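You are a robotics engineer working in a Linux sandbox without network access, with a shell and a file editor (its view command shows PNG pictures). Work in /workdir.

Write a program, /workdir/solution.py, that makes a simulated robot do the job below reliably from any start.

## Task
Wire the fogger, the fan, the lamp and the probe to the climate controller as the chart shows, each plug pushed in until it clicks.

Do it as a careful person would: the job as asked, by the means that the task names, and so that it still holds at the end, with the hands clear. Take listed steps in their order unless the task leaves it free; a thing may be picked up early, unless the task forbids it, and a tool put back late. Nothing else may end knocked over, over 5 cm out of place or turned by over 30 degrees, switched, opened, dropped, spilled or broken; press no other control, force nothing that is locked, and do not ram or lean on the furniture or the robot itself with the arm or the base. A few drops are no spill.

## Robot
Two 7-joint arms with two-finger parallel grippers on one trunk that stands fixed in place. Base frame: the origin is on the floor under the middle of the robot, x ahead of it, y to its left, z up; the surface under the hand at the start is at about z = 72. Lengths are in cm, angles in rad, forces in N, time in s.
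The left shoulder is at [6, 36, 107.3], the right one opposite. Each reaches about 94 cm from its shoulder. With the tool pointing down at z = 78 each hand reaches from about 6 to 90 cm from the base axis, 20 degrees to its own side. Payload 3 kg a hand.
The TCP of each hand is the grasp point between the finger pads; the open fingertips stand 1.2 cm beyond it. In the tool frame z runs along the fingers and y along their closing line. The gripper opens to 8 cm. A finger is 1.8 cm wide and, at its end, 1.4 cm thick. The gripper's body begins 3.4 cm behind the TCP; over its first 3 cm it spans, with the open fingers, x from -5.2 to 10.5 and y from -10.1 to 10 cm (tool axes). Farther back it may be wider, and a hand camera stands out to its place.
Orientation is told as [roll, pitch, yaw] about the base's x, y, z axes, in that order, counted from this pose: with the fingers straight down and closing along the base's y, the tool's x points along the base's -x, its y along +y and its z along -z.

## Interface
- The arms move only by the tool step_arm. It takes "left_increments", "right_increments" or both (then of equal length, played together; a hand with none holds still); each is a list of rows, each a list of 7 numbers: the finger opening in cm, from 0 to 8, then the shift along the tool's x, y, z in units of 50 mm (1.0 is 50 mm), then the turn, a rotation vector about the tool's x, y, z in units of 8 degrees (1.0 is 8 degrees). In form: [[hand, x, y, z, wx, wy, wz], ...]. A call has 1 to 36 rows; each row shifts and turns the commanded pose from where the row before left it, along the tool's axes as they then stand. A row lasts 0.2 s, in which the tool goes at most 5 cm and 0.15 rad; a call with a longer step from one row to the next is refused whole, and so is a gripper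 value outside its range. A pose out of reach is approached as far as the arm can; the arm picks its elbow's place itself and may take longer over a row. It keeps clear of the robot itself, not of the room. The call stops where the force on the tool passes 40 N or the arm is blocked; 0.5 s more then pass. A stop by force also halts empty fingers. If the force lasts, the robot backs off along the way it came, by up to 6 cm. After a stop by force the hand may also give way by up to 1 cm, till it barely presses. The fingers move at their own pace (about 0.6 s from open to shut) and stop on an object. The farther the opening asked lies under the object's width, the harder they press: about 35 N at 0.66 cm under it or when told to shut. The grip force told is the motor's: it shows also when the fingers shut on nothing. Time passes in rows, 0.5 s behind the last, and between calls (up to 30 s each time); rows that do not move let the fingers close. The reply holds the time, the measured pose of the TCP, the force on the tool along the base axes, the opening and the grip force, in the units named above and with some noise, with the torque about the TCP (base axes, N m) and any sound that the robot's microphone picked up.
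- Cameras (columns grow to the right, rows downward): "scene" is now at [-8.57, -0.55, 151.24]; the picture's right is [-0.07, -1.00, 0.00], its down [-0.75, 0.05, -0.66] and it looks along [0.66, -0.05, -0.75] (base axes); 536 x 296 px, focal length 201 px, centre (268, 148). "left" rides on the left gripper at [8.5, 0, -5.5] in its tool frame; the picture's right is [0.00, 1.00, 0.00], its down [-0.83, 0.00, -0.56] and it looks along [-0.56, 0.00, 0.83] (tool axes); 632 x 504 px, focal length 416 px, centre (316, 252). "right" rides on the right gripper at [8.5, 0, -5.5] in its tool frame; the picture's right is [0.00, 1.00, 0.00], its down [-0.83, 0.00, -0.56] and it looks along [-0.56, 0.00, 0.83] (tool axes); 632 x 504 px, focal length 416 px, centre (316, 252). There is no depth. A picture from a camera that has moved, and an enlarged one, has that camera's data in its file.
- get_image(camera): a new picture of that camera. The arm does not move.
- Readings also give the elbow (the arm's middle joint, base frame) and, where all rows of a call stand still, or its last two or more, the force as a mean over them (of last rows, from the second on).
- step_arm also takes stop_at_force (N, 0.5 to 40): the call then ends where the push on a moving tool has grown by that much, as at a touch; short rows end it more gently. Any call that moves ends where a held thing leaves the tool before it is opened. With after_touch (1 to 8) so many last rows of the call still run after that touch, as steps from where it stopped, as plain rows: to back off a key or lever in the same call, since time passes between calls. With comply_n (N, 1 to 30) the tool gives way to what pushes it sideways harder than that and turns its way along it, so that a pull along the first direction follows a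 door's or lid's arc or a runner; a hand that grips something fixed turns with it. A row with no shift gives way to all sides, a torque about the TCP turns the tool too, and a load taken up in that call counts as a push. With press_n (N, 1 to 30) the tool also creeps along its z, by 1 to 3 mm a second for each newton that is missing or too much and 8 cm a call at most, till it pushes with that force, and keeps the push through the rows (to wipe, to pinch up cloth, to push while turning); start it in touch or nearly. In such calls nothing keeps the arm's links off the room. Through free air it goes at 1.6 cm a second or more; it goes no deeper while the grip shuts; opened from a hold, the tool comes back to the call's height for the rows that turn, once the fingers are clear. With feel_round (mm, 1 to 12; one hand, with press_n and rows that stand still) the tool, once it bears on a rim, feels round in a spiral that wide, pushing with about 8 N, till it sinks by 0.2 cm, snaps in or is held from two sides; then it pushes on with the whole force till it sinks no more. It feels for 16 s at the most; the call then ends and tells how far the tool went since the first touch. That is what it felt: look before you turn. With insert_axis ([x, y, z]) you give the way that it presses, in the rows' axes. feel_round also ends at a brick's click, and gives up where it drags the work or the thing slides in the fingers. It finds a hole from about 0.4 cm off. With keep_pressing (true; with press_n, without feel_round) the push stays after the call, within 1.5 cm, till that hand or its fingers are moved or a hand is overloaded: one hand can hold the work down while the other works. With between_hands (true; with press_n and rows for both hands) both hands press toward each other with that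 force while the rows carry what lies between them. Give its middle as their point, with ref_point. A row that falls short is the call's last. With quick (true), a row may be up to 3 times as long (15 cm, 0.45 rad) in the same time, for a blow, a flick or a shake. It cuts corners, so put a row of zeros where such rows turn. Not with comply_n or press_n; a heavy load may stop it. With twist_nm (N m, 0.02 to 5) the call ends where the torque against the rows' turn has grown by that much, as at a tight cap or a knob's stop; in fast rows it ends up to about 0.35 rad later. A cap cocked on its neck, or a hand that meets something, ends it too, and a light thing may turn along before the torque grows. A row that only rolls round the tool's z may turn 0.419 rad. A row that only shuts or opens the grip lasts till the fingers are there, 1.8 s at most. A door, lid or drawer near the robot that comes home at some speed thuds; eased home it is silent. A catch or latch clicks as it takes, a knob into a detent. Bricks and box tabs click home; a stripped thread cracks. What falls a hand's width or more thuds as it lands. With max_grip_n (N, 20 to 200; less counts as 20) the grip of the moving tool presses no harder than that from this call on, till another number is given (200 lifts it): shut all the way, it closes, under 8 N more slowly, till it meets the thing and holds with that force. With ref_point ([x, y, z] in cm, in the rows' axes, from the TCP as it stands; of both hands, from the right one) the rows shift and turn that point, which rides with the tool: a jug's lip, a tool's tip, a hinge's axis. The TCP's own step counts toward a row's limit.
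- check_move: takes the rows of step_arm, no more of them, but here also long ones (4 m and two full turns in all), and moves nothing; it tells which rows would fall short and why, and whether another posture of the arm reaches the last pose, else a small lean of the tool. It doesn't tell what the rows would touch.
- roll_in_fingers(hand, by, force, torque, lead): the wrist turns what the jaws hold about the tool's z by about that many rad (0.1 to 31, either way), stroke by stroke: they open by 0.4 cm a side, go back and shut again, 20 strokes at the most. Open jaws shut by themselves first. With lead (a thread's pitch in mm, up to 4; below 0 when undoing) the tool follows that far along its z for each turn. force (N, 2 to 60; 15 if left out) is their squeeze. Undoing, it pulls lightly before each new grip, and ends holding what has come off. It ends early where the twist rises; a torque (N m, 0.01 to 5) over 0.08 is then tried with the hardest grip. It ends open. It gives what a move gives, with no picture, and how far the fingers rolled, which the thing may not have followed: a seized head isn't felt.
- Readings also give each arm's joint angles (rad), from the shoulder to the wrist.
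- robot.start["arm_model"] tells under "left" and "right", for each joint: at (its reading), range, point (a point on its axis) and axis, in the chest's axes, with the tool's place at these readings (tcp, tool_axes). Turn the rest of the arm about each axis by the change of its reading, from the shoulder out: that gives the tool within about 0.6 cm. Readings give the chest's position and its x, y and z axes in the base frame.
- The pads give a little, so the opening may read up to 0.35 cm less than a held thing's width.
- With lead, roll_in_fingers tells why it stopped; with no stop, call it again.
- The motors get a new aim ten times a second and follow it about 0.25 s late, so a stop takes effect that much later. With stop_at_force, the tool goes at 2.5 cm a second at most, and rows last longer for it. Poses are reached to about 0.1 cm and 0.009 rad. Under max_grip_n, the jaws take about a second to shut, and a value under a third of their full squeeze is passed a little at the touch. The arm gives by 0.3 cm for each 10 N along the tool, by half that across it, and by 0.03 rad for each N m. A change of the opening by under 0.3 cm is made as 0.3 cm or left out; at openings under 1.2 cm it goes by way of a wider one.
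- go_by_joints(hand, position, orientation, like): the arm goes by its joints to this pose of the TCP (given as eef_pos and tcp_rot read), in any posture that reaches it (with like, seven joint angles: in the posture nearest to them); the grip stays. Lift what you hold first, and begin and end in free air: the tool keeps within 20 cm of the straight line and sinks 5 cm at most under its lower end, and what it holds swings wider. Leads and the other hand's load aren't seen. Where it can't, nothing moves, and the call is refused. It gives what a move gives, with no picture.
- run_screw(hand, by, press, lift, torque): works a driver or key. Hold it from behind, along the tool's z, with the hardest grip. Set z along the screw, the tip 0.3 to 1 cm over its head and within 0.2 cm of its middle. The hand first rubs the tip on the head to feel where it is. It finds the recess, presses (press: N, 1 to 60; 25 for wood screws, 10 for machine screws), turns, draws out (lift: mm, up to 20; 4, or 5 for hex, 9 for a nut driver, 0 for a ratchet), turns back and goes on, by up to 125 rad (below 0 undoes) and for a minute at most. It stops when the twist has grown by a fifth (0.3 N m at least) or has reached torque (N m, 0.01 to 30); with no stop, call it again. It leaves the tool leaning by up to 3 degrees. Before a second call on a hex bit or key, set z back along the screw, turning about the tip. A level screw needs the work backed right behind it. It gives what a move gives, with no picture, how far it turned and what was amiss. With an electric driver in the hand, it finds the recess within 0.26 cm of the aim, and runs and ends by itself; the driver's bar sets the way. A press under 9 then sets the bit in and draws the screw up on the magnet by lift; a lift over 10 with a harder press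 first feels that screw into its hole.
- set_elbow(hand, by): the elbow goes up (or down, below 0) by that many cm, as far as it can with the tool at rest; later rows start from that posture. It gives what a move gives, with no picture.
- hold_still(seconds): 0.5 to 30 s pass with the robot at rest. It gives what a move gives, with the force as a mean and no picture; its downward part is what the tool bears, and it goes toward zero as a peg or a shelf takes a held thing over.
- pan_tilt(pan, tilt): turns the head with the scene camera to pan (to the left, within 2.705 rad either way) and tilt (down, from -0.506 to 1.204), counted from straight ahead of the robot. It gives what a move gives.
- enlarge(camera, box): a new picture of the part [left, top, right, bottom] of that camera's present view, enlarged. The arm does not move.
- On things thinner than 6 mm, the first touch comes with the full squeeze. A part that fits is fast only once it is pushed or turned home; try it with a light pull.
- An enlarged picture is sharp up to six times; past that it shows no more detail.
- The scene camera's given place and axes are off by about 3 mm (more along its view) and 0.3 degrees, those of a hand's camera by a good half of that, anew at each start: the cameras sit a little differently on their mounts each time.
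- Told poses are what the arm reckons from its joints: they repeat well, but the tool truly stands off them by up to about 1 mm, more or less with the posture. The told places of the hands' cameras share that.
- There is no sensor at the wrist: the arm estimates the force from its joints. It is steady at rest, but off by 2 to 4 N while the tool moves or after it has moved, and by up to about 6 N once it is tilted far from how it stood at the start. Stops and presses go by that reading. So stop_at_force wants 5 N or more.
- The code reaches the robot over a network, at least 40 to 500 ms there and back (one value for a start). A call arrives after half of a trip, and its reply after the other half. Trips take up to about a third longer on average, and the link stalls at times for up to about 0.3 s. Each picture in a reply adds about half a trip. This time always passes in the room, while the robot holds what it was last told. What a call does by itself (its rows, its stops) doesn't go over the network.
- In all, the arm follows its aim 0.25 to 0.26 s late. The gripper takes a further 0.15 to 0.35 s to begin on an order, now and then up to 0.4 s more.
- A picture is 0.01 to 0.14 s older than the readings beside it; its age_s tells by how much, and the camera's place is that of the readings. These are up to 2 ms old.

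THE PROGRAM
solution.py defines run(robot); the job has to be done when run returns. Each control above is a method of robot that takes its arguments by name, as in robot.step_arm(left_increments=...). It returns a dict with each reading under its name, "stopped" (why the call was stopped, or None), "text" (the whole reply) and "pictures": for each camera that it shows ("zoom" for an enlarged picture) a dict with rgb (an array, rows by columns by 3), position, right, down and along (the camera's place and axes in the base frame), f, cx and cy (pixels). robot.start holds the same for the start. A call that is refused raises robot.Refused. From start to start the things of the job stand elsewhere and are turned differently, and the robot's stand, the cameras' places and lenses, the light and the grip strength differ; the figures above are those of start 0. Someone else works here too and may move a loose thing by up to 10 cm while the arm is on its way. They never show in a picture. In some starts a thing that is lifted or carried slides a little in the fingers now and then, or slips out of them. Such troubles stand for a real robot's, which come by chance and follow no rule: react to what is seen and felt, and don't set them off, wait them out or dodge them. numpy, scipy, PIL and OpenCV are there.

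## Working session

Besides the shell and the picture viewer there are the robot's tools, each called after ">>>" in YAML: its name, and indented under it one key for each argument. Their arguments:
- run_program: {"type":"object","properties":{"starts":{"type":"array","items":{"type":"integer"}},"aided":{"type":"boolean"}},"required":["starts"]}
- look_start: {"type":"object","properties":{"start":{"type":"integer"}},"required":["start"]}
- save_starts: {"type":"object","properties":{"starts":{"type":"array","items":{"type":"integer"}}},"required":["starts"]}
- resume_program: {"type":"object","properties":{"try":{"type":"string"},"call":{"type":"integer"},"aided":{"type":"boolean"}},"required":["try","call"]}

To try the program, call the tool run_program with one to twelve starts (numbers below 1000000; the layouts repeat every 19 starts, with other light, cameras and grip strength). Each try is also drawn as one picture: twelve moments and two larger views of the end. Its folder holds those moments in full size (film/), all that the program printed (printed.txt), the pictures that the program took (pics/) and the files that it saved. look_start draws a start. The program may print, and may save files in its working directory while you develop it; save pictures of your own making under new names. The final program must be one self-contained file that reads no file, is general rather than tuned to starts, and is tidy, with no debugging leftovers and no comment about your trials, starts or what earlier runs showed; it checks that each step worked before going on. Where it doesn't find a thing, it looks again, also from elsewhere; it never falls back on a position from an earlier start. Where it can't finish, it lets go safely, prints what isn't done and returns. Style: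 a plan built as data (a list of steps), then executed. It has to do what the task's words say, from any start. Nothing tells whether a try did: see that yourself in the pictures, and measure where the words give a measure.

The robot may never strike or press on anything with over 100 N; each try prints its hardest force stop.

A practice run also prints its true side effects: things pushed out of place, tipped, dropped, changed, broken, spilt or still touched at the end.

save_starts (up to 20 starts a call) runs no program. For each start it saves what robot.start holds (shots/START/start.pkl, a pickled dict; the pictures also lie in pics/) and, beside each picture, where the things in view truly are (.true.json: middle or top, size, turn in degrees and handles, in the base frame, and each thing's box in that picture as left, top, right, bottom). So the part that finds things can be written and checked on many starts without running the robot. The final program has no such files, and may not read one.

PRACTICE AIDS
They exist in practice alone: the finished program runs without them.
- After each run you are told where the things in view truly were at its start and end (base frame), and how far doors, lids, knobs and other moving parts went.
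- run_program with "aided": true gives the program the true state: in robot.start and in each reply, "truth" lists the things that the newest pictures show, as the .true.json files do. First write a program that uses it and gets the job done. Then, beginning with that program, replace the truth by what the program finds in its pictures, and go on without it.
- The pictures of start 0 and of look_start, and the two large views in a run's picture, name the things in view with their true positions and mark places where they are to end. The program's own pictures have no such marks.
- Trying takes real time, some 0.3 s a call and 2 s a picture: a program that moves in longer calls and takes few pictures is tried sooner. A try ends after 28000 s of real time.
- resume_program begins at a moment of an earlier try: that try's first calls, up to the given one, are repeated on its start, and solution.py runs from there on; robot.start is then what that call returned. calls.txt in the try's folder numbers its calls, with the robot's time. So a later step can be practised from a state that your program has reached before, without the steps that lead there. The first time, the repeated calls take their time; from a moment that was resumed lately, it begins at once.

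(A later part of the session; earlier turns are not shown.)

```bash
cd /workdir; wc -l dev/main.py; cat dev/build.sh; ls runs | tail -20
```

```text
1315 dev/main.py
#!/bin/sh
cd /workdir && cat dev/main.py dev/wrap.py > solution.py && python3 -m py_compile solution.py && echo built
016_start35
016_start37
017_start2001
017_start2002
017_start2003
017_start2004
018_start3002
018_start3003
018_start3004
018_start3005
018_start3006
018_start3007
018_start3008
018_start3009
018_start3010
018_start3011
019_start3002
019_start3012
019_start3013
019_start3014
```

```bash
cd /workdir; sed -n 1,420p dev/main.py
```

```text
"""Wire the fogger, the fan, the lamp and the probe to the climate controller.

Lengths are in cm and angles in degrees.  Work is planned in the bench frame: its origin lies on
the table under the middle of the controller's face, x runs into the faces, y to the left, z up.
A pose is (x, y, z, heading, roll, tilt).  A hand's heading is the side that its camera is on,
and tilt leans the fingers that way; a plug's heading is the way that its pin points.
"""
from dataclasses import dataclass, field
from itertools import product

import cv2
import numpy as np
from scipy.ndimage import map_coordinates
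from scipy.optimize import least_squares
from scipy.spatial.transform import Rotation

# The wiring chart: lead, port of the controller, device.  The probe's lead is fixed to it.
CHART = [("blue", "FOG", "fogger"), ("red", "FAN", "fan"), ("yellow", "LIGHT", "lamp"),
         ("green", "PROBE", None)]

# The equipment: y of each socket, and solids as (x from, x to, y from, y to, height).
TABLE_Z = 72.0
SOCKET_Y = {"PROBE": 7.5, "FOG": 2.5, "LIGHT": -2.5, "FAN": -7.5,
            "fogger": -40.0, "lamp": -52.0, "fan": -64.0}
SOCKET_Z, RING_RADIUS = 4.0, 0.92
PROBE_OUTLET = np.array([0.0, -20.0])
PROBE_TETHER = 33.0
SIDE_WALL_Y = -104.0
SOLIDS = [
    (0, 7, -10.5, 10.5, 11.0),                                                  # controller
    (0, 6, -22.6, -17.4, 6.0), (2.5, 5, -21.2, -18.8, 12.0),                    # probe
    (0, 8, -44.3, -35.7, 7.0), (0.5, 8, -43.5, -36.5, 13.3), (2.8, 5.2, -41.2, -38.8, 16.3),  # fogger
    (0, 7, -55.8, -48.2, 7.0), (2.4, 5, -57.0, -47.0, 18.3),                    # lamp
    (0, 7, -68.3, -59.7, 7.0), (1.6, 5, -68.4, -59.6, 15.9),                    # fan
    (5, 25, -56.0, -10.5, 37.0), (7, 25, -10.5, 6.0, 37.0),                     # room for the chart
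]

# A plug, about the middle of its body.
HALF_LENGTH, HALF_WIDTH, EDGE_RADIUS = 1.5, 0.7, 0.26
SLEEVE_END, SLEEVE_RADIUS = -2.65, 0.42
PIN_LENGTH = {"blue": 0.92, "red": 0.92, "yellow": 0.92, "green": 1.32}
CORD_HEIGHT = 0.45

# Pins go in level with the hand at this tilt: its camera then passes over the devices.
PLUGGING_TILT = 45.0
# The pin is offered this far nose up, since the push tips the hand down.
NOSE_UP = 1.0
SNAG_FORCE = 10.0  # newtons: more than this on a carried plug means that a cord is caught
ARM_GIVE = np.array([0.015, 0.015, 0.03])  # cm per newton, along the tool's axes
LOOKOUT = {"left": np.array([-17.0, -2, 36, 90, 0, 34]), "right": np.array([-17.0, -43, 36, -90, 0, 34])}
PARKED = {"left": np.array([-17.0, 14, 36, 90, 0, 34]), "right": np.array([-17.0, -59, 36, -90, 0, 34])}
CLOSE_UP = {"left": np.array([-11.0, 0, 14, 45, 0, 45]), "right": np.array([-11.0, -52, 14, -45, 0, 45])}
MOUNT_PLAY = np.array([0.2, 0.2, 0.25, 0.3, 0.3, 0.3])  # how far a camera may sit off, along and about its axes
SIDE = {"left": 1, "right": -1}
UP = np.array([0.0, 0.0, 1.0])
FLIP = np.diag([1.0, -1.0, -1.0])


class Setback(Exception):
    """A step did not work as meant and has to be tried afresh."""


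# ---------------------------------------------------------------------------------- geometry

def turn(heading, roll=0.0, tilt=0.0):
    return Rotation.from_euler("ZXY", [heading, roll, -tilt], degrees=True).as_matrix()


def angles(matrix, near=0.0):
    heading, roll, dip = Rotation.from_matrix(matrix).as_euler("ZXY", degrees=True)
    return np.array([near + wrap(heading - near), roll, -dip])


def wrap(angle):
    return (angle + 180.0) % 360.0 - 180.0


def ahead(heading):
    return turn(heading)[:, 0]


def tool_axes(pose):
    return turn(*pose[3:]) @ FLIP


def shifted(pose, shift):
    return np.r_[pose[:3] + shift, pose[3:]]


def between(start, end, step=1.0, swing=7.0):
    """Evenly spaced poses after start, up to end."""
    change = end - start
    count = int(np.ceil(max(np.linalg.norm(change[:3]) / step, np.abs(change[3:]).sum() / swing, 1)))
    return [start + change * k / count for k in range(1, count + 1)]


def block(xs, ys, zs, step):
    """Points on the surface of a box."""
    axes = [np.linspace(a, b, int(np.ceil(abs(b - a) / step)) + 1) for a, b in (xs, ys, zs)]
    grid = np.stack(np.meshgrid(*axes, indexing="ij"), -1)
    inner = np.zeros(grid.shape[:3], bool)
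    inner[1:-1, 1:-1, 1:-1] = True
    return grid[~inner]


PALM = np.vstack([
    block((-2, 2), (-10.2, 10.2), (-10, -3.4), 0.8),
    block((-5.2, -3), (-2, 2), (-8.4, -4.6), 0.5),
    block((-1.25, 1.25), (-1.4, 1.4), (-2.5, 0), 0.6) @ turn(0, 0, 34).T + [8.5, 0, -5.5],
    block((-4.4, 4.4), (-4.4, 4.4), (-24, -10.7), 2.2)])
FINGER = np.vstack([block((-0.9, 0.9), (0, 1.4), (-0.8, 1.2), 0.25),
                    block((-1.1, 1.1), (0.2, 2.8), (-3.4, -1.6), 0.5)])


def finger_points(opening):
    finger = FINGER + [0, opening / 2, 0]
    return np.vstack([finger, finger * [1, -1, 1]])


def tip_depth(tilt):
    """How far the lowest edge of the fingertips lies under the TCP."""
    return 1.2 * np.cos(np.radians(tilt)) + 0.9 * np.sin(np.radians(tilt))


def rounded_body():
    ways = block((-1, 1), (-1, 1), (-1, 1), 0.25)
    ways /= np.linalg.norm(ways, axis=1, keepdims=True)
    core = np.array([HALF_LENGTH, HALF_WIDTH, HALF_WIDTH]) - EDGE_RADIUS
    return np.vstack([ways[(ways * signs >= 0).all(1)] * EDGE_RADIUS + core * signs
                      for signs in product((-1, 1), repeat=3)])


BODY = rounded_body()


@dataclass
class Plug:
    colour: str
    middle: np.ndarray
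    axes: np.ndarray
    quality: float = 1.0

    @property
    def heading(self):
        return angles(self.axes)[0]

    def along(self, distance):
        return self.middle + distance * self.axes[:, 0]

    @property
    def tip(self):
        return self.along(HALF_LENGTH + PIN_LENGTH[self.colour])

    def carried(self, origin, axes):
        return Plug(self.colour, origin + axes @ self.middle, axes @ self.axes, self.quality)

    def relative(self, origin, axes):
        return self.carried(-axes.T @ origin, axes.T)


@dataclass(eq=False)
class End:
    """One plug of a lead, with the hand that handles it and the socket that it is meant for."""
    colour: str
    hand: str
    socket: str
    mouth: np.ndarray
    seated: bool = False
    clicked: bool = False
    snagged: bool = False
    sweeps_left: int = 6
    rakes_done: int = 0
    tried: list = field(default_factory=list)

    def __str__(self):
        return f"the {self.colour} plug for the {self.socket} socket"

    @property
    def home(self):
        return Plug(self.colour, self.mouth - [HALF_LENGTH, 0, 0], np.eye(3))

    def tries_at(self, pose):
        """How often the hand has gone for this plug at about that pose."""
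        return sum(np.linalg.norm(pose[:3] - old[:3]) < 1 and abs(pose[3] - old[3]) < 6 for old in self.tried)


# ------------------------------------------------------------------------------------ vision

def remounted(eye, axes, mount):
    """A camera's place and axes, corrected for the way that it sits on its mount."""
    return eye + mount[:3] @ axes, Rotation.from_rotvec(mount[3:], degrees=True).as_matrix() @ axes


class View:
    """A picture with its camera in the bench frame."""

    def __init__(self, picture, origin, axes, mount):
        self.rgb = np.asarray(picture["rgb"], np.float32)
        told = np.array([picture[key] for key in ("right", "down", "along")], float)
        self.eye, self.axes = remounted((picture["position"] - origin) @ axes, told @ axes, mount)
        self.f = picture["f"]
        self.centre = np.array([picture["cx"], picture["cy"]]) - 0.5
        red, green, blue = cv2.split(cv2.GaussianBlur(self.rgb, (0, 0), 0.7))
        warm, cool = np.log((red + 8) / (green + 8)), np.log((blue + 8) / (green + 8))
        self.masks = {"blue": (cool > 0.25) & (warm < -0.2) & (blue > 55),
                      "red": (warm > 0.52) & (red > 55),
                      "green": (warm < -0.25) & (cool < -0.15) & (green > 45),
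                      "yellow": (cool < -0.6) & (np.abs(warm - 0.1) < 0.2) & (green > 75)}
        self.metal = np.clip((cool - np.median(cool)) / 0.2, 0, 1) * ~np.any(list(self.masks.values()), axis=0)
        self.contrast = {"blue": blue - red, "red": red - green, "green": green - red,
                         "yellow": (red + green) / 2 - blue, "ring": blue}

    def project(self, points):
        local = (points - self.eye) @ self.axes.T
        return self.centre + self.f * local[..., :2] / np.maximum(local[..., 2:], 1e-3)

    def scale(self, point):
        """Pixels per cm at a point."""
        return self.f / ((point - self.eye) @ self.axes[2])

    def at_height(self, pixel, z):
        ray = np.r_[(np.asarray(pixel) - self.centre) / self.f, 1.0] @ self.axes
        return self.eye + ray * (z - self.eye[2]) / min(ray[2], -1e-3)

    def shows(self, pixels, border=2):
        return ((pixels > border) & (pixels < np.array(self.rgb.shape[1::-1]) - 1 - border)).all(-1)

    def others(self, colour):
        return np.any([mask for name, mask in self.masks.items() if name != colour], axis=0)


def sample(image, pixels):
    return map_coordinates(image, [pixels[..., 1], pixels[..., 0]], np.float32, order=1, mode="nearest")


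def fit_outline(view, contrast, outline, middle, axes, slack, reach):
    """Move a shape till its outline lies where the contrast falls off.

    outline(middle, axes) gives points round the shape in its own axes and which of them count;
    slack holds how far it may be expected to shift along and turn about those axes.
    Returns its middle, its axes and the share of the outline that lies on an edge.
    """
    stiffness = np.diag((0.1 / np.r_[slack[:3], np.radians(slack[3:])]) ** 2)
    offset, quality = np.zeros(6), 0.0
    for share in (1, 1, 0.6, 0.4, 0.25, 0.15):
        local, usable = outline(middle, axes)
        points = middle + local @ axes.T
        pixels, scale = view.project(points), view.scale(middle)
        usable = usable & view.shows(pixels)
        if scale <= 0 or usable.sum() < 20:
            return middle, axes, 0.0
        normals = (np.roll(pixels, -1, 0) - np.roll(pixels, 1, 0))[:, ::-1] * [1, -1]
        normals /= np.linalg.norm(normals, axis=1, keepdims=True) + 1e-9
        normals *= np.sign((normals * (pixels - pixels.mean(0))).sum())
        span = max(2.5, reach * share * scale)
        steps = np.arange(-span - 1, span + 1.01, 0.5)
        profile = sample(contrast, pixels[:, None] + steps[None, :, None] * normals[:, None])
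        fall, steps = profile[:, :-4] - profile[:, 4:], steps[2:-2]
        peak = (fall * np.exp(-0.5 * (steps / span) ** 2)).argmax(1)
        height = fall[np.arange(len(fall)), peak]
        crest = np.clip(fall - 0.6 * height[:, None], 0, None) * (np.abs(steps - steps[peak, None]) <= 2.5)
        miss = (crest @ steps) / (crest.sum(1) + 1e-9) / scale
        found = usable & (height > max(5.0, 0.25 * np.percentile(height[usable], 75)))
        pull = np.stack([((view.project(points + 0.01 * way) - pixels) * normals).sum(1)
                         for way in axes.T], 1) / (0.01 * scale)
        jacobian = np.hstack([pull, np.cross(local, pull)])
        step, tolerance = np.zeros(6), max(0.015, 0.5 / scale)
        for loose in (12, 6, 3, 1.5, 1):
            weight = found / (1 + ((miss - jacobian @ step) / (loose * tolerance)) ** 2)
            normal = jacobian.T * weight * min(1.0, 0.03 / tolerance) ** 2
            step = np.linalg.solve(normal @ jacobian + stiffness, normal @ miss - stiffness @ offset)
        offset += step
        middle, axes = middle + axes @ step[:3], axes @ Rotation.from_rotvec(step[3:]).as_matrix()
        quality = (found & (np.abs(miss - jacobian @ step) < 2.5 * tolerance)).sum() / usable.sum()
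    return middle, axes, quality


def fit_plug(view, guess, slack, reach=0.5):
    hidden = cv2.dilate(view.others(guess.colour).astype(np.uint8), np.ones((5, 5), np.uint8))

    def outline(middle, axes):
        pixels = view.project(middle + BODY @ axes.T)
        hull = cv2.convexHull(pixels.astype(np.float32), returnPoints=False)[:, 0]
        hull = np.r_[hull, hull[0]]
        length = np.r_[0, np.cumsum(np.linalg.norm(np.diff(pixels[hull], axis=0), axis=1))]
        marks = np.linspace(0, length[-1], 100, endpoint=False)
        local = np.stack([np.interp(marks, length, BODY[hull, k]) for k in range(3)], 1)
        pixels = view.project(middle + local @ axes.T)
        sleeve = view.project(middle + np.outer(np.linspace(-HALF_LENGTH, SLEEVE_END, 6), axes[:, 0]))
        gap = np.linalg.norm(pixels[:, None] - sleeve, axis=2).min(1) / view.scale(middle)
        return local, (gap > SLEEVE_RADIUS + 0.08) & (sample(hidden, pixels) < 0.5)

    return Plug(guess.colour, *fit_outline(view, view.contrast[guess.colour], outline,
                                           guess.middle, guess.axes, slack, reach))


def likeness(view, colour, middles, axes):
    """Up to 1: how well the colour covers a plug's body and sleeve and stops around it, and a pin shows."""
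    paint = (view.masks[colour] + 0.5 * view.others(colour)).astype(np.float32)
    parts = [(0.6, paint, product((-1.15, -0.6, 0, 0.6, 1.15), (-0.45, 0, 0.45))),
             (0.2, paint, product((-1.9, -2.2, -2.5), (0,))),
             (0.2, view.metal, product((1.85, 2.0, 2.15), (0,))),
             (-0.3, paint, product((2.1, 2.4), (-0.3, 0, 0.3))),
             (-0.3, view.masks[colour], product((-2.3, -2.7), (-0.62, 0.62))),
             (-0.5, paint, product((-1.2, -0.4, 0.4, 1.2), (-1.3, 1.3)))]
    score, shown = 0.0, True
    for weight, evidence, spots in parts:
        pixels = view.project(middles[..., None, :] + np.array(list(spots)) @ np.swapaxes(axes, -1, -2)[..., :2, :])
        score, shown = score + weight * sample(evidence, pixels).mean(-1), shown & view.shows(pixels).all(-1)
    return score * shown


def resting_plug(view, guess):
    """The plug near a guess: flat on the table or, where that fits much better, propped up on cords."""
    def on_table(middle, axes):
        return view.at_height(view.project(middle), -(BODY @ axes[2]).min())

    best = fit_plug(view, guess, (1, 1, 0.01, 0.1, 0.1, 30))
    to_beat = best.quality + 0.2
    for roll, tilt in product((-25, 25), (-12, 12)):
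        if to_beat < 1:
            axes = guess.axes @ turn(0, roll, tilt)
            plug = fit_plug(view, Plug(guess.colour, on_table(guess.middle, axes), axes), (1, 1, 0.3, 15, 8, 30))
            if plug.quality > to_beat:
                heading = np.degrees(np.arctan2(plug.axes[1, 0], plug.axes[0, 0]))
                to_beat = plug.quality
                best = Plug(guess.colour, on_table(plug.middle, plug.axes), turn(heading), plug.quality - 0.2)
    best.quality *= likeness(view, best.colour, best.middle, best.axes)
    return best


def lying_plugs(view, colour):
    """The plugs of one colour that lie on the table in this view."""
    scale = view.scale(view.at_height(view.centre, HALF_WIDTH))
    disc = cv2.getStructuringElement(cv2.MORPH_ELLIPSE, (int(0.8 * scale) | 1,) * 2)
    whole = cv2.morphologyEx(view.masks[colour].astype(np.uint8), cv2.MORPH_CLOSE, disc)
    cores = cv2.distanceTransform(whole, cv2.DIST_L2, 5) > 0.42 * scale
    count, labels = cv2.connectedComponents(cores.astype(np.uint8))
    turns = np.array([turn(heading) for heading in range(0, 360, 12)])
    plugs = []
    for label in range(1, count):
        near = cv2.distanceTransform((labels != label).astype(np.uint8), cv2.DIST_L2, 3) < 1.8 * scale
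        pixels = np.argwhere(near)[:, ::-1]
        pixels = pixels[(pixels % max(1, round(scale / 5)) == 0).all(1)]
        middles = np.array([view.at_height(pixel, HALF_WIDTH) for pixel in pixels])
        scores = likeness(view, colour, middles[:, None], turns)
        for _ in range(2):  # the best match and, unless it is clear, the best one that points the other way
            spot, way = np.unravel_index(scores.argmax(), scores.shape)
            if scores.max() > 0.3 and on_worktop(middles[spot] - [2.5, 0, 0]):
                plugs.append(resting_plug(view, Plug(colour, middles[spot], turns[way])))
                if plugs[-1].quality > 0.6:
                    break
            scores[:, turns[:, :, 0] @ turns[way, :, 0] > 0] = 0
    plugs.sort(key=lambda plug: -plug.quality)
    return [plug for k, plug in enumerate(plugs)
            if plug.quality > 0.3 and on_worktop(plug.middle) and on_worktop(plug.tip - [0.7, 0, 0])
            and all(np.linalg.norm(plug.middle - better.middle) > 2.5 for better in plugs[:k])]


def lead_across(view, plug, rear, reach):
    """The colour of another lead that shows over the plug, from rear on and within reach of its axis."""
    spots = np.array(list(product(np.arange(rear, 1.4, 0.15), np.arange(-reach, reach + 0.01, 0.15), (0.6,))))
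    pixels = view.project(plug.middle + spots @ plug.axes.T)
    counts = {colour: (sample(mask, pixels) > 0.5).sum()
              for colour, mask in view.masks.items() if colour != plug.colour}
    colour = max(counts, key=counts.get)
    return colour if counts[colour] >= 8 else None


def held_plug(view, guess):
    """The plug in the fingers.  Its tilt shows poorly from above and is taken to be about as it was."""
    def refined(start):
        first = fit_plug(view, start, (0.6, 0.3, 0.4, 0.2, 1.0, 5))
        return max(first, fit_plug(view, first, (0.6, 0.3, 0.4, 0.2, 1.0, 5)), key=lambda plug: plug.quality)

    best = refined(guess)
    if best.quality < 0.55:
        for shift, drop, skew in product((0, -0.8, 0.8), (0, -0.6), (0, -20, 20)):
            plug = refined(Plug(guess.colour, guess.along(shift) + drop * UP, guess.axes @ turn(skew)))
            best = plug if plug.quality > best.quality + 0.1 else best
    return best


def plug_at_socket(view, end):
    """The end's plug if it sticks in its socket, else None."""
    home, found = end.home, []
    middles = home.middle + list(product(np.arange(-1, 0.3, 0.25), (-0.6, -0.3, 0, 0.3, 0.6), (0,)))
    scores = likeness(view, end.colour, middles, home.axes)
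    for middle, score in zip(middles[np.argsort(-scores)[:5]], np.sort(scores)[::-1]):
        if score > 0.3:
            plug = fit_plug(view, Plug(end.colour, middle, home.axes), (0.6, 0.4, 0.03, 10, 1, 4), 0.35)
            x, y, _ = plug.middle - home.middle
            if plug.quality > 0.45 and -1.1 < x < 0.5 and abs(y) < 0.9 and abs(plug.heading) < 12:
                found.append(plug)
    return max(found, key=lambda plug: plug.quality, default=None)


def on_worktop(point):
    x, y, _ = point
    return -42 < x < 8 and -95 < y < 48 and not any(x0 < x and y0 < y < y1 for x0, _, y0, y1, _ in SOLIDS)


def socket_rings(view):
    """The middles of all pale rings of a socket's size, taken to be at a socket's height."""
    grey = cv2.resize(view.rgb.mean(2), None, fx=2, fy=2, interpolation=cv2.INTER_CUBIC)
    rings = []
    for level in range(60, 215, 12):
        contours, tree = cv2.findContours((grey > level).astype(np.uint8), cv2.RETR_CCOMP, cv2.CHAIN_APPROX_NONE)
        for k, contour in enumerate(contours):
            if tree[0, k, 3] >= 0 or tree[0, k, 2] < 0 or not 40 < len(contour) < 500:
                continue
            centre, size, _ = cv2.fitEllipse(contour)
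            area = cv2.contourArea(contour)
            if abs(area - np.pi / 4 * size[0] * size[1]) > 0.03 * area:
                continue
            middle = view.at_height(np.array(centre) / 2 - 0.25, SOCKET_Z)
            radius = np.ptp(contour[:, 0, 0]) / 4 / view.scale(middle)
            if 0.85 < radius / RING_RADIUS < 1.25 and all(np.linalg.norm(middle - ring) > 1 for ring in rings):
                rings.append(middle)
    return rings
```

```bash
cd /workdir; sed -n 420,860p dev/main.py
```

```text
    return rings


def fit_row(rings):
    """Match rings to the row of sockets: its (x, y, heading), or None."""
    rings, ys = np.array(rings).reshape(-1, 3)[:, :2], np.array(list(SOCKET_Y.values()))
    best = []
    for first, second, y in product(rings, rings, ys[:4]):
        if first[1] - second[1] > 25:
            left = (first - second) / np.linalg.norm(first - second)
            gaps = np.linalg.norm(first + np.outer(ys - y, left)[:, None] - rings, axis=2)
            pairs = [(ys[k], *rings[gaps[k].argmin()]) for k in range(len(ys)) if gaps[k].min() < 1.2]
            best = max(best, pairs, key=len)
    best = np.array(best).reshape(-1, 3)
    if (best[:, 0] > -20).sum() < 3 or (best[:, 0] < -20).sum() < 2:
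        return None
    left, origin = np.polyfit(best[:, 0], best[:, 1:], 1)
    return *origin, np.degrees(np.arctan2(-left[0], left[1]))


def fit_ring(view, guess):
    around = np.linspace(0, 2 * np.pi, 80, endpoint=False)
    circle = RING_RADIUS * np.stack([0 * around, np.cos(around), np.sin(around)], 1)
    starts = guess + list(product(np.arange(-1.1, 1.11, 0.05), np.arange(-0.9, 0.91, 0.1), np.arange(-0.8, 0.81, 0.2)))
    rims = view.project(starts[:, None, None] + np.stack([0.85 * circle[::2], 1.15 * circle[::2]]))
    inner, outer = sample(view.contrast["ring"], rims).mean(2).T
    middle, _, quality = fit_outline(view, view.contrast["ring"], lambda *_: (circle, np.ones(80, bool)),
                                     starts[(inner - outer).argmax()], np.eye(3), (1, 1, 1, 0.1, 0.1, 0.1), 0.15)
    return middle, quality


def fit_mounts(sightings):
    """The row's (x, y, heading) and each camera's mount, from rings given as (hand, view, y, middle)."""
    def parts(values):
        return values[:3], dict(zip(SIDE, values[3:].reshape(2, 6)))

    def misses(values):
        (x, y, heading), mounts = parts(values)
        found = [mount / MOUNT_PLAY for mount in mounts.values()] + [values[:3] / 2]
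        for hand, view, socket_y, middle in sightings:
            eye, axes = remounted(view.eye, view.axes, mounts[hand])
            ring = axes @ ([x, y, SOCKET_Z] + socket_y * ahead(heading + 90) - eye)
            seen = view.axes @ (middle - view.eye)
            found.append((ring[:2] - seen[:2] * ring[2] / seen[2]) / 0.08)
        return np.concatenate(found)

    return parts(least_squares(misses, np.zeros(15), loss="soft_l1", f_scale=2).x)


# ---------------------------------------------------------------------------------- the table

class Table:
    """Height maps of what stands and lies on the table, to keep the hand clear of it."""
    CELL = 0.1
    CORNER = np.array([-48.0, -100.0])
    SHAPE = (730, 1550)

    def __init__(self, plugs=(), cords=None, seated=()):
        self.plugs, self.cords = list(plugs), cords or {}
        self.fixed = np.zeros(self.SHAPE, np.float32)
        for x0, x1, y0, y1, height in SOLIDS:
            (i0, j0), (i1, j1) = self.cells(np.array([[x0 - 0.45, y0 - 0.6], [x1 + 0.6, y1 + 0.6]]))
            self.fixed[i0:i1, j0:j1] = np.maximum(self.fixed[i0:i1, j0:j1], height + 0.2)
        for end in seated:
            self.draw(self.fixed, end.home, 0.4)
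        self.things = self.fixed.copy()
        for plug in self.plugs:
            self.draw(self.things, plug, 0.25)

    @classmethod
    def cells(cls, points):
        return np.clip(np.round((points[..., :2] - cls.CORNER) / cls.CELL), 0, np.array(cls.SHAPE) - 1).astype(int)

    @classmethod
    def places(cls, mask):
        return np.argwhere(mask) * cls.CELL + cls.CORNER

    @classmethod
    def cords_in(cls, view):
        """For each colour, the cells in which it is seen."""
        rows, columns = np.indices(cls.SHAPE) * cls.CELL + cls.CORNER[:, None, None]
        pixels = view.project(np.dstack([rows, columns, np.full(cls.SHAPE, CORD_HEIGHT / 2)])).astype(np.float32)
        return {colour: (cv2.remap(mask.astype(np.uint8), pixels, None, cv2.INTER_NEAREST) > 0) & (rows < 4)
                for colour, mask in view.masks.items()}

    @classmethod
    def draw(cls, heights, plug, margin):
        nose = HALF_LENGTH + PIN_LENGTH[plug.colour]
        for rear, front, radius in ((SLEEVE_END, 0, SLEEVE_RADIUS), (0, nose, 0.25),
                                    (-HALF_LENGTH, HALF_LENGTH, HALF_WIDTH)):
            corners = [plug.along(x) + y * (radius + margin) * ahead(plug.heading + 90)
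                       for x, y in ((rear - margin, -1), (rear - margin, 1), (front + margin, 1), (front + margin, -1))]
            layer = np.zeros_like(heights)
            cv2.fillConvexPoly(layer, cls.cells(np.array(corners))[:, ::-1].astype(np.int32),
                               float(plug.middle[2] + radius))
            np.maximum(heights, layer, out=heights)

    @classmethod
    def clearance(cls, heights, pose, points):
        """How far points of the tool stay above the map."""
        points = pose[:3] + points @ tool_axes(pose).T
        return (points[:, 2] - heights[tuple(cls.cells(points).T)]).min()

    def admits(self, pose, opening, heights=None):
        heights = self.things if heights is None else heights
        return (self.clearance(heights, pose, PALM) > 0
                and self.clearance(heights, pose, finger_points(opening)) > -0.02)

    def foreign_distance(self, colour):
        """For each cell, the distance to the nearest lead of another colour."""
        taken = np.any([mask for name, mask in self.cords.items() if name != colour], axis=0)
        return cv2.distanceTransform((~taken).astype(np.uint8), cv2.DIST_L2, 3) * self.CELL


@dataclass
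class Grasp:
    pose: np.ndarray
    opening: float
    straight: bool
    skew: float
    cost: float


def tips_at(spot, heading, tilt, lift):
    """The hand with the lowest edge of its fingertips `lift` above a spot on the table."""
    lead = 1.2 * np.sin(np.radians(tilt)) - 0.9 * np.cos(np.radians(tilt)) if tilt > 25 else 0.0
    return np.r_[spot[:2] - lead * ahead(heading)[:2], tip_depth(tilt) + lift, heading, 0.0, tilt]


def grasps(table, plug, hand):
    """Ways to take a lying plug, best first.  Only straight ones are fit for plugging it in."""
    side, distance = SIDE[hand], table.foreign_distance(plug.colour)
    options = [(True, PLUGGING_TILT, skew, 0, back) for skew in (0, 8, -8, 15, -15) for back in (0.75, 0.55)]
    options += [(False, tilt, skew, flip, back) for tilt, flip, back in product((45, 20, 0), (0, 180), (0, 0.4, -0.4))
                for skew in (0, 15, -15, 25, -25, 35, -35, 45, -45, 55, -55, 65, -65)]
    found = []
    for straight, tilt, skew, flip, back in options:
        outward = 100 + wrap(side * (plug.heading + skew + flip) - 100)
        if not (0 <= outward <= 170 if tilt > 25 else -20 <= outward <= 215):
            continue
        low = tips_at(plug.along(-back), side * outward, tilt, 0.12)
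        if table.clearance(table.things, low, PALM) <= 0:
            continue
        opening = next((width for width in (2.5, 3.2, 4.0, 4.8, 5.6, 6.4)
                        if width > 2.2 + abs(skew) / 25 and table.admits(low, width)), None)
        if opening is None:
            continue
        jaws = low[:3] + block((-0.9, 0.9), (-opening / 2 - 1.4, opening / 2 + 1.4), (1.0, 1.2), 0.2) @ tool_axes(low).T
        jaws = jaws[jaws[:, 2] < CORD_HEIGHT + 0.1]
        crowded = distance[tuple(table.cells(jaws).T)].min() < 0.25
        cost = abs(skew) / 15 + 4 * (not straight) + 2 * bool(flip) + 1.5 * crowded + (45 - tilt) / 45
        cost += abs(back - 0.75 * straight)
        lift = max(0.38 * crowded, 0.8 * (plug.middle[2] - HALF_WIDTH))
        found.append(Grasp(shifted(low, UP * lift), opening, straight, abs(skew), cost))
    return sorted(found, key=lambda grasp: grasp.cost)


def rakes(table, plug, roll_at):
    """Poses from which shut fingertips can draw the plug or its cord away from the faces."""
    cord = Table.places(table.cords[plug.colour])
    cord = cord[(np.linalg.norm(cord - plug.middle[:2], axis=1) < 35) & (cord[:, 0] < 0)]
    found = []
    for y in plug.middle[1] + np.arange(-30, 30, 0.5):
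        lane = cord[np.abs(cord[:, 1] - y) < 1.6]
        if len(lane) < 40:
            continue
        distance = abs(y - plug.along(-1.6)[1])
        on_plug = distance < 1.3
        x = max(plug.middle[0], plug.along(-HALF_LENGTH)[0]) + HALF_WIDTH if on_plug else lane[:, 0].max()
        for gap in (0.9, 0.6, 0.35):
            lift = max(0.55, 1.45 - gap) if on_plug else 0.05
            roll = roll_at(np.array([x, y, 0]))
            pose = np.array([x + gap - 0.2, y, tip_depth(45) + lift + 1.4 * abs(np.sin(np.radians(roll))), 0, roll, 45])
            if table.admits(pose, 0, table.fixed if on_plug else None):
                found.append((distance + 3 * (0.9 - gap), pose, 4.0 if on_plug else min(9.0, 4.5 + distance / 3)))
                break
    return [option[1:] for option in sorted(found, key=lambda option: option[0])]


def sweeps(table, plug, colour, hand, inward):
    """Strokes (from, to) with which shut fingertips can push another lead's cord off the plug."""
    cord, own = Table.places(table.cords[colour]), Table.places(table.cords[plug.colour])[::5]
    distance = np.linalg.norm(cord - plug.middle[:2], axis=1)
    if not (distance < 4).any():
        return []
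    crossing = cord[distance < distance.min() + 0.5].mean(0) - plug.middle[:2]
    spots = np.unique(np.round(cord[(3.5 < distance) & (distance < 8)]), axis=0)
    found = []
    for spot in spots:
        piece = cord[np.linalg.norm(cord - spot, axis=1) < 1.5]
        spot, normal = piece.mean(0), np.linalg.eigh(np.cov(piece.T) if len(piece) > 2 else np.eye(2))[1][:, 0]
        for way, (outward, tilt) in product((normal, -normal), ((90, 20), (90, 0), (50, 45), (15, 45), (130, 20))):
            start, stop = (tips_at(spot + reach * way, SIDE[hand] * outward, tilt, 0.08) for reach in (-2.4, 2.6))
            if all(table.admits(pose, 0) for pose in [start, *between(start, stop, 0.7)]):
                in_lane = len(own) and segment_distance(own, spot - 2.4 * way, spot + 3.5 * way).min() < 1.8
                cost = np.linalg.norm(spot - plug.middle[:2]) + 4 * in_lane - 2 * crossing @ way + tilt / 45
                found.append((cost - (way[0] if inward else -way[0]), start, stop))
    return [option[1:] for option in sorted(found, key=lambda option: option[0])]


def segment_distance(points, start, end):
    way = end - start
    share = np.clip(((points - start) * way).sum(-1) / ((way * way).sum(-1) + 1e-9), 0, 1)
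    return np.linalg.norm(points - start - share[..., None] * way, axis=-1)


def free_places(table, plug, hand, tether):
    """Spots in the open to lay a plug down, best first; tether is (anchor, length) or None."""
    side = SIDE[hand]
    span = (-4, 26) if hand == "left" else (-70, -36)
    spots = np.array([(x, y) for x, y in product(range(-28, -10), range(*span)) if x < -15 or y > 9], float)
    if tether:
        spots = spots[np.linalg.norm(spots - tether[0], axis=1) < tether[1]]
    distance = table.foreign_distance(plug.colour)
    room = np.min([distance[tuple(table.cells(spots + [0, side * y]).T)] for y in (-1.5, 0, 2)], axis=0)
    cost = 0.15 * np.linalg.norm(spots - plug.middle[:2], axis=1) + 3 * np.clip(3.2 - room, 0, None)
    cord = np.vstack([Table.places(table.cords[plug.colour]), plug.middle[:2]])
    trail = cord[np.abs(np.linalg.norm(cord - plug.middle[:2], axis=1) - 22).argmin()]
    for other in table.plugs:
        if other.colour != plug.colour:
            cost += 2 * np.clip(3.5 - segment_distance(other.middle[:2], spots, trail), 0, None)
            cost += np.clip(4.5 - segment_distance(other.middle[:2], spots - [0, 8], spots + [0, 8]), 0, None)
    return spots[np.argsort(cost)]


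# -------------------------------------------------------------------------------------- robot

class Rig:
    """The robot's arms and hand cameras, in the bench frame."""

    def __init__(self, robot):
        self.robot, self.state = robot, robot.start
        self.origin, self.axes = np.array([0.0, 0.0, TABLE_Z]), np.eye(3)
        self.headings = {hand: 180.0 * side for hand, side in SIDE.items()}
        self.openings = {hand: 8.0 for hand in SIDE}
        self.mounts = {hand: np.zeros(6) for hand in SIDE}
        self.bench_known = False

    def shift_bench(self, x, y, heading):
        self.origin, self.axes = self.in_base([x, y, 0]), self.axes @ turn(heading)
        self.bench_known = True

    def call(self, name, **arguments):
        try:
            reply = getattr(self.robot, name)(**arguments)
        except self.robot.Refused as refusal:
            raise Setback(f"{name} was refused: {refusal}")
        if "left_eef_pos" in reply:
            self.state = reply
            for hand in SIDE:
                self.headings[hand] = self.pose(hand)[3]
        return reply

    def step(self, hand, rows, **options):
        return self.call("step_arm", **{hand + "_increments": rows}, **options)

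    def pose(self, hand):
        axes = self.axes.T @ Rotation.from_euler("xyz", self.state[hand + "_tcp_rot"]).as_matrix() @ turn(180)
        return np.r_[(self.state[hand + "_eef_pos"] - self.origin) @ self.axes, angles(axes, self.headings[hand])]

    def is_at(self, hand, pose, distance=1.0, angle=5.0):
        miss = self.pose(hand) - pose
        return np.linalg.norm(miss[:3]) < distance and np.abs(miss[3:]).max() < angle

    def width(self, hand):
        return self.state[hand + "_gripper_width"]

    def joints(self, hand):
        return np.array(self.state[hand + "_joint angles"])

    def in_base(self, point):
        return self.origin + self.axes @ point

    def rows(self, hand, poses):
        rows, last = [], self.pose(hand)
        for pose in poses:
            axes = tool_axes(last)
            twist = Rotation.from_matrix(axes.T @ tool_axes(pose)).as_rotvec(degrees=True)
            rows.append(np.r_[self.openings[hand], (pose[:3] - last[:3]) @ axes / 5, twist / 8].tolist())
            last = pose
        return rows

    def route(self, hand, waypoints, step, swing=6.5):
        waypoints = [self.pose(hand), *waypoints]
        return [pose for start, end in zip(waypoints, waypoints[1:]) for pose in between(start, end, step, swing)]

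    def can_reach(self, hand, *waypoints):
        rows = self.rows(hand, self.route(hand, waypoints, 10.0, 25.0))
        return "every row is in reach" in self.call("check_move", **{hand + "_increments": rows[:36]})["text"]

    def move(self, hand, *waypoints, step=3.0, touch=None):
        """Go through the waypoints.  With touch (N), stop at that force and return True."""
        poses = self.route(hand, waypoints, step)
        options = {"stop_at_force": touch} if touch else {}
        while poses:
            room = self.elbow_room(hand)
            wary = hand == "right" and (room < 26 or any(abs(pose[3]) < 40 for pose in poses[:16]))
            count = 4 if wary and room < 50 else 8 if wary else 16
            part, poses = poses[:count], poses[count:]
            reply = self.step(hand, self.rows(hand, part), **options)
            if not reply["stopped"] and not self.is_at(hand, part[-1]):
                reply = self.step(hand, self.rows(hand, self.route(hand, part[-1:], step)[:36]), **options)
            if reply["stopped"]:
                if touch and "as much as was asked" in reply["stopped"]:
                    return True
                raise Setback(f"the {hand} arm was stopped: {reply['stopped']}")
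            if not self.is_at(hand, part[-1]):
                raise Setback(f"the {hand} arm fell short of its pose")
            if self.elbow_room(hand) < min(16, room - 0.5):
                self.call("set_elbow", hand=hand, by=5)
                raise Setback(f"the {hand} elbow came near the wall")
        return False

    def settle(self, hand, pose):
        if not self.is_at(hand, pose, 0.1, 0.8):
            self.move(hand, pose)

    def go_by_joints(self, hand, pose, like):
        axes = self.axes @ turn(*pose[3:]) @ turn(180)
        self.headings[hand] = pose[3]
        self.call("go_by_joints", hand=hand, position=self.in_base(pose[:3]).tolist(),
                  orientation=Rotation.from_matrix(axes).as_euler("xyz").tolist(), like=like.tolist())

    def elbow_room(self, hand):
        if not self.bench_known:
            return np.inf
        return (self.state[hand + "_elbow"] - self.origin) @ self.axes[:, 1] - SIDE_WALL_Y

    def grip(self, hand, opening):
        self.openings[hand] = opening
        self.step(hand, [[opening, 0, 0, 0, 0, 0, 0]] * 2)

    def feel_in(self, hand, force, spiral):
        """Push the held plug ahead, feeling round for the hole (spiral in mm).  True if it clicks."""
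        way = ahead(0) @ tool_axes(self.pose(hand))
        return clicked(self.step(hand, [[0] * 7] * 10, press_n=force, insert_axis=way.tolist(), feel_round=spiral))

    def rock_in(self, hand, force, pivot, heading, tilt):
        """Push the held plug ahead while turning it about a pivot.  True if it clicks."""
        pose = self.pose(hand)
        axes = tool_axes(pose)
        twist = Rotation.from_matrix(axes.T @ turn(heading, pose[4], tilt) @ FLIP).as_rotvec(degrees=True)
        count = int(np.linalg.norm(twist) / 1.2) + 1
        rows = [[0, 0, 0, 0, *(twist / count / 8).tolist()]] * count + [[0] * 7] * 3
        return clicked(self.step(hand, rows, press_n=force, insert_axis=(ahead(0) @ axes).tolist(),
                                 ref_point=((pivot - pose[:3]) @ axes).tolist()))

    def ease(self, hand):
        """Take back a push that lasts, so that the hand stays where it is when the fingers open."""
        force = np.array(self.state[hand + "_force"]) @ self.axes @ tool_axes(self.pose(hand))
        if np.linalg.norm(force) > 8:
            self.step(hand, [np.r_[self.openings[hand], 0.85 * force * ARM_GIVE / 5 / 2, 0, 0, 0].tolist()] * 2)

    def look(self, hand):
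        picture = self.call("get_image", camera=hand)["pictures"][hand]
        return View(picture, self.origin, self.axes, self.mounts[hand])

    def look_at(self, hand, view, point, radius):
        """An enlarged picture around a point, from where the view was taken."""
        height, width = view.rgb.shape[:2]
        half = np.array([width / height, 1]) * np.clip(radius * view.scale(point), height / 12, height / 2)
        centre = np.clip(view.project(point), half, [width, height] - half)
        box = [int(round(edge)) for edge in np.r_[centre - half, centre + half]]
        picture = self.call("enlarge", camera=hand, box=box)["pictures"]["zoom"]
        return View(picture, self.origin, self.axes, self.mounts[hand])


def clicked(reply):
    heard = [line for line in reply["text"].splitlines() if line.startswith("heard")]
    return any(sound in line for line in heard for sound in ("snap", "click"))


# ---------------------------------------------------------------------------------------- job

class Job:
    def __init__(self, robot):
        self.rig = Rig(robot)
        self.ends = [End(colour, hand, socket, np.array([0.0, SOCKET_Y[socket], SOCKET_Z]))
                     for colour, port, device in CHART
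                     for hand, socket in (("left", port), ("right", device)) if socket]
        self.held = {hand: None for hand in SIDE}
        self.postures = {}
        self.table = Table()

    def plan(self):
        steps = [(self.find_bench,), (self.calibrate,)]
        for colour, _, device in CHART:
            steps += [(self.make_room, hand) for hand in SIDE if device]
            steps += [(self.connect, end) for end in self.ends if end.colour == colour]
        return steps + [(self.inspect,)]

    @property
    def seated(self):
        return [end for end in self.ends if end.seated]

    # -- looking

    def find_bench(self):
        """Find the row of sockets, which fixes the bench frame."""
        rig, rings = self.rig, []
        for x, y, z in ((50, 0, 26), (44, 0, 32), (48, 10, 30), (48, -10, 30)):
            for hand, middle in (("left", 24), ("right", -30)):
                rig.move(hand, np.array([x, middle + y, z, 180 * SIDE[hand], 0, -10]))
                rings += socket_rings(rig.look(hand))
            row = fit_row(rings)
            if row:
                return rig.shift_bench(*row)
        raise Setback("the sockets were not found")

    def calibrate(self):
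        """Look at the sockets from three sides, to learn how the cameras sit and just where the row is."""
        rig, sightings = self.rig, []

        def note(hand, view):
            for y in SOCKET_Y.values():
                mouth = np.array([0.0, y, SOCKET_Z])
                if view.shows(view.project(mouth), 25):
                    middle, quality = fit_ring(view, mouth)
                    if quality > 0.8:
                        sightings.append((hand, view, y, middle))

        def look_closely(hand):
            note(hand, self.overlook(hand))
            self.travel(hand, CLOSE_UP[hand])
            note(hand, rig.look(hand))
            self.withdraw(hand)

        for hand in ("right", "left"):
            note(hand, rig.look(hand))
            self.travel(hand, PARKED[hand])
            self.postures[hand] = rig.joints(hand)
        for hand in ("right", "left"):
            self.attempt(hand, look_closely, hand)
        row, rig.mounts = fit_mounts(sightings)
        rig.shift_bench(*row)

    def overlook(self, hand, shift=(0, 0, 0)):
        """Park the other hand and look down on this hand's half of the table."""
        for other in SIDE:
            if other != hand and not self.rig.is_at(other, PARKED[other]):
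                self.rig.move(other, PARKED[other], step=4.0)
```

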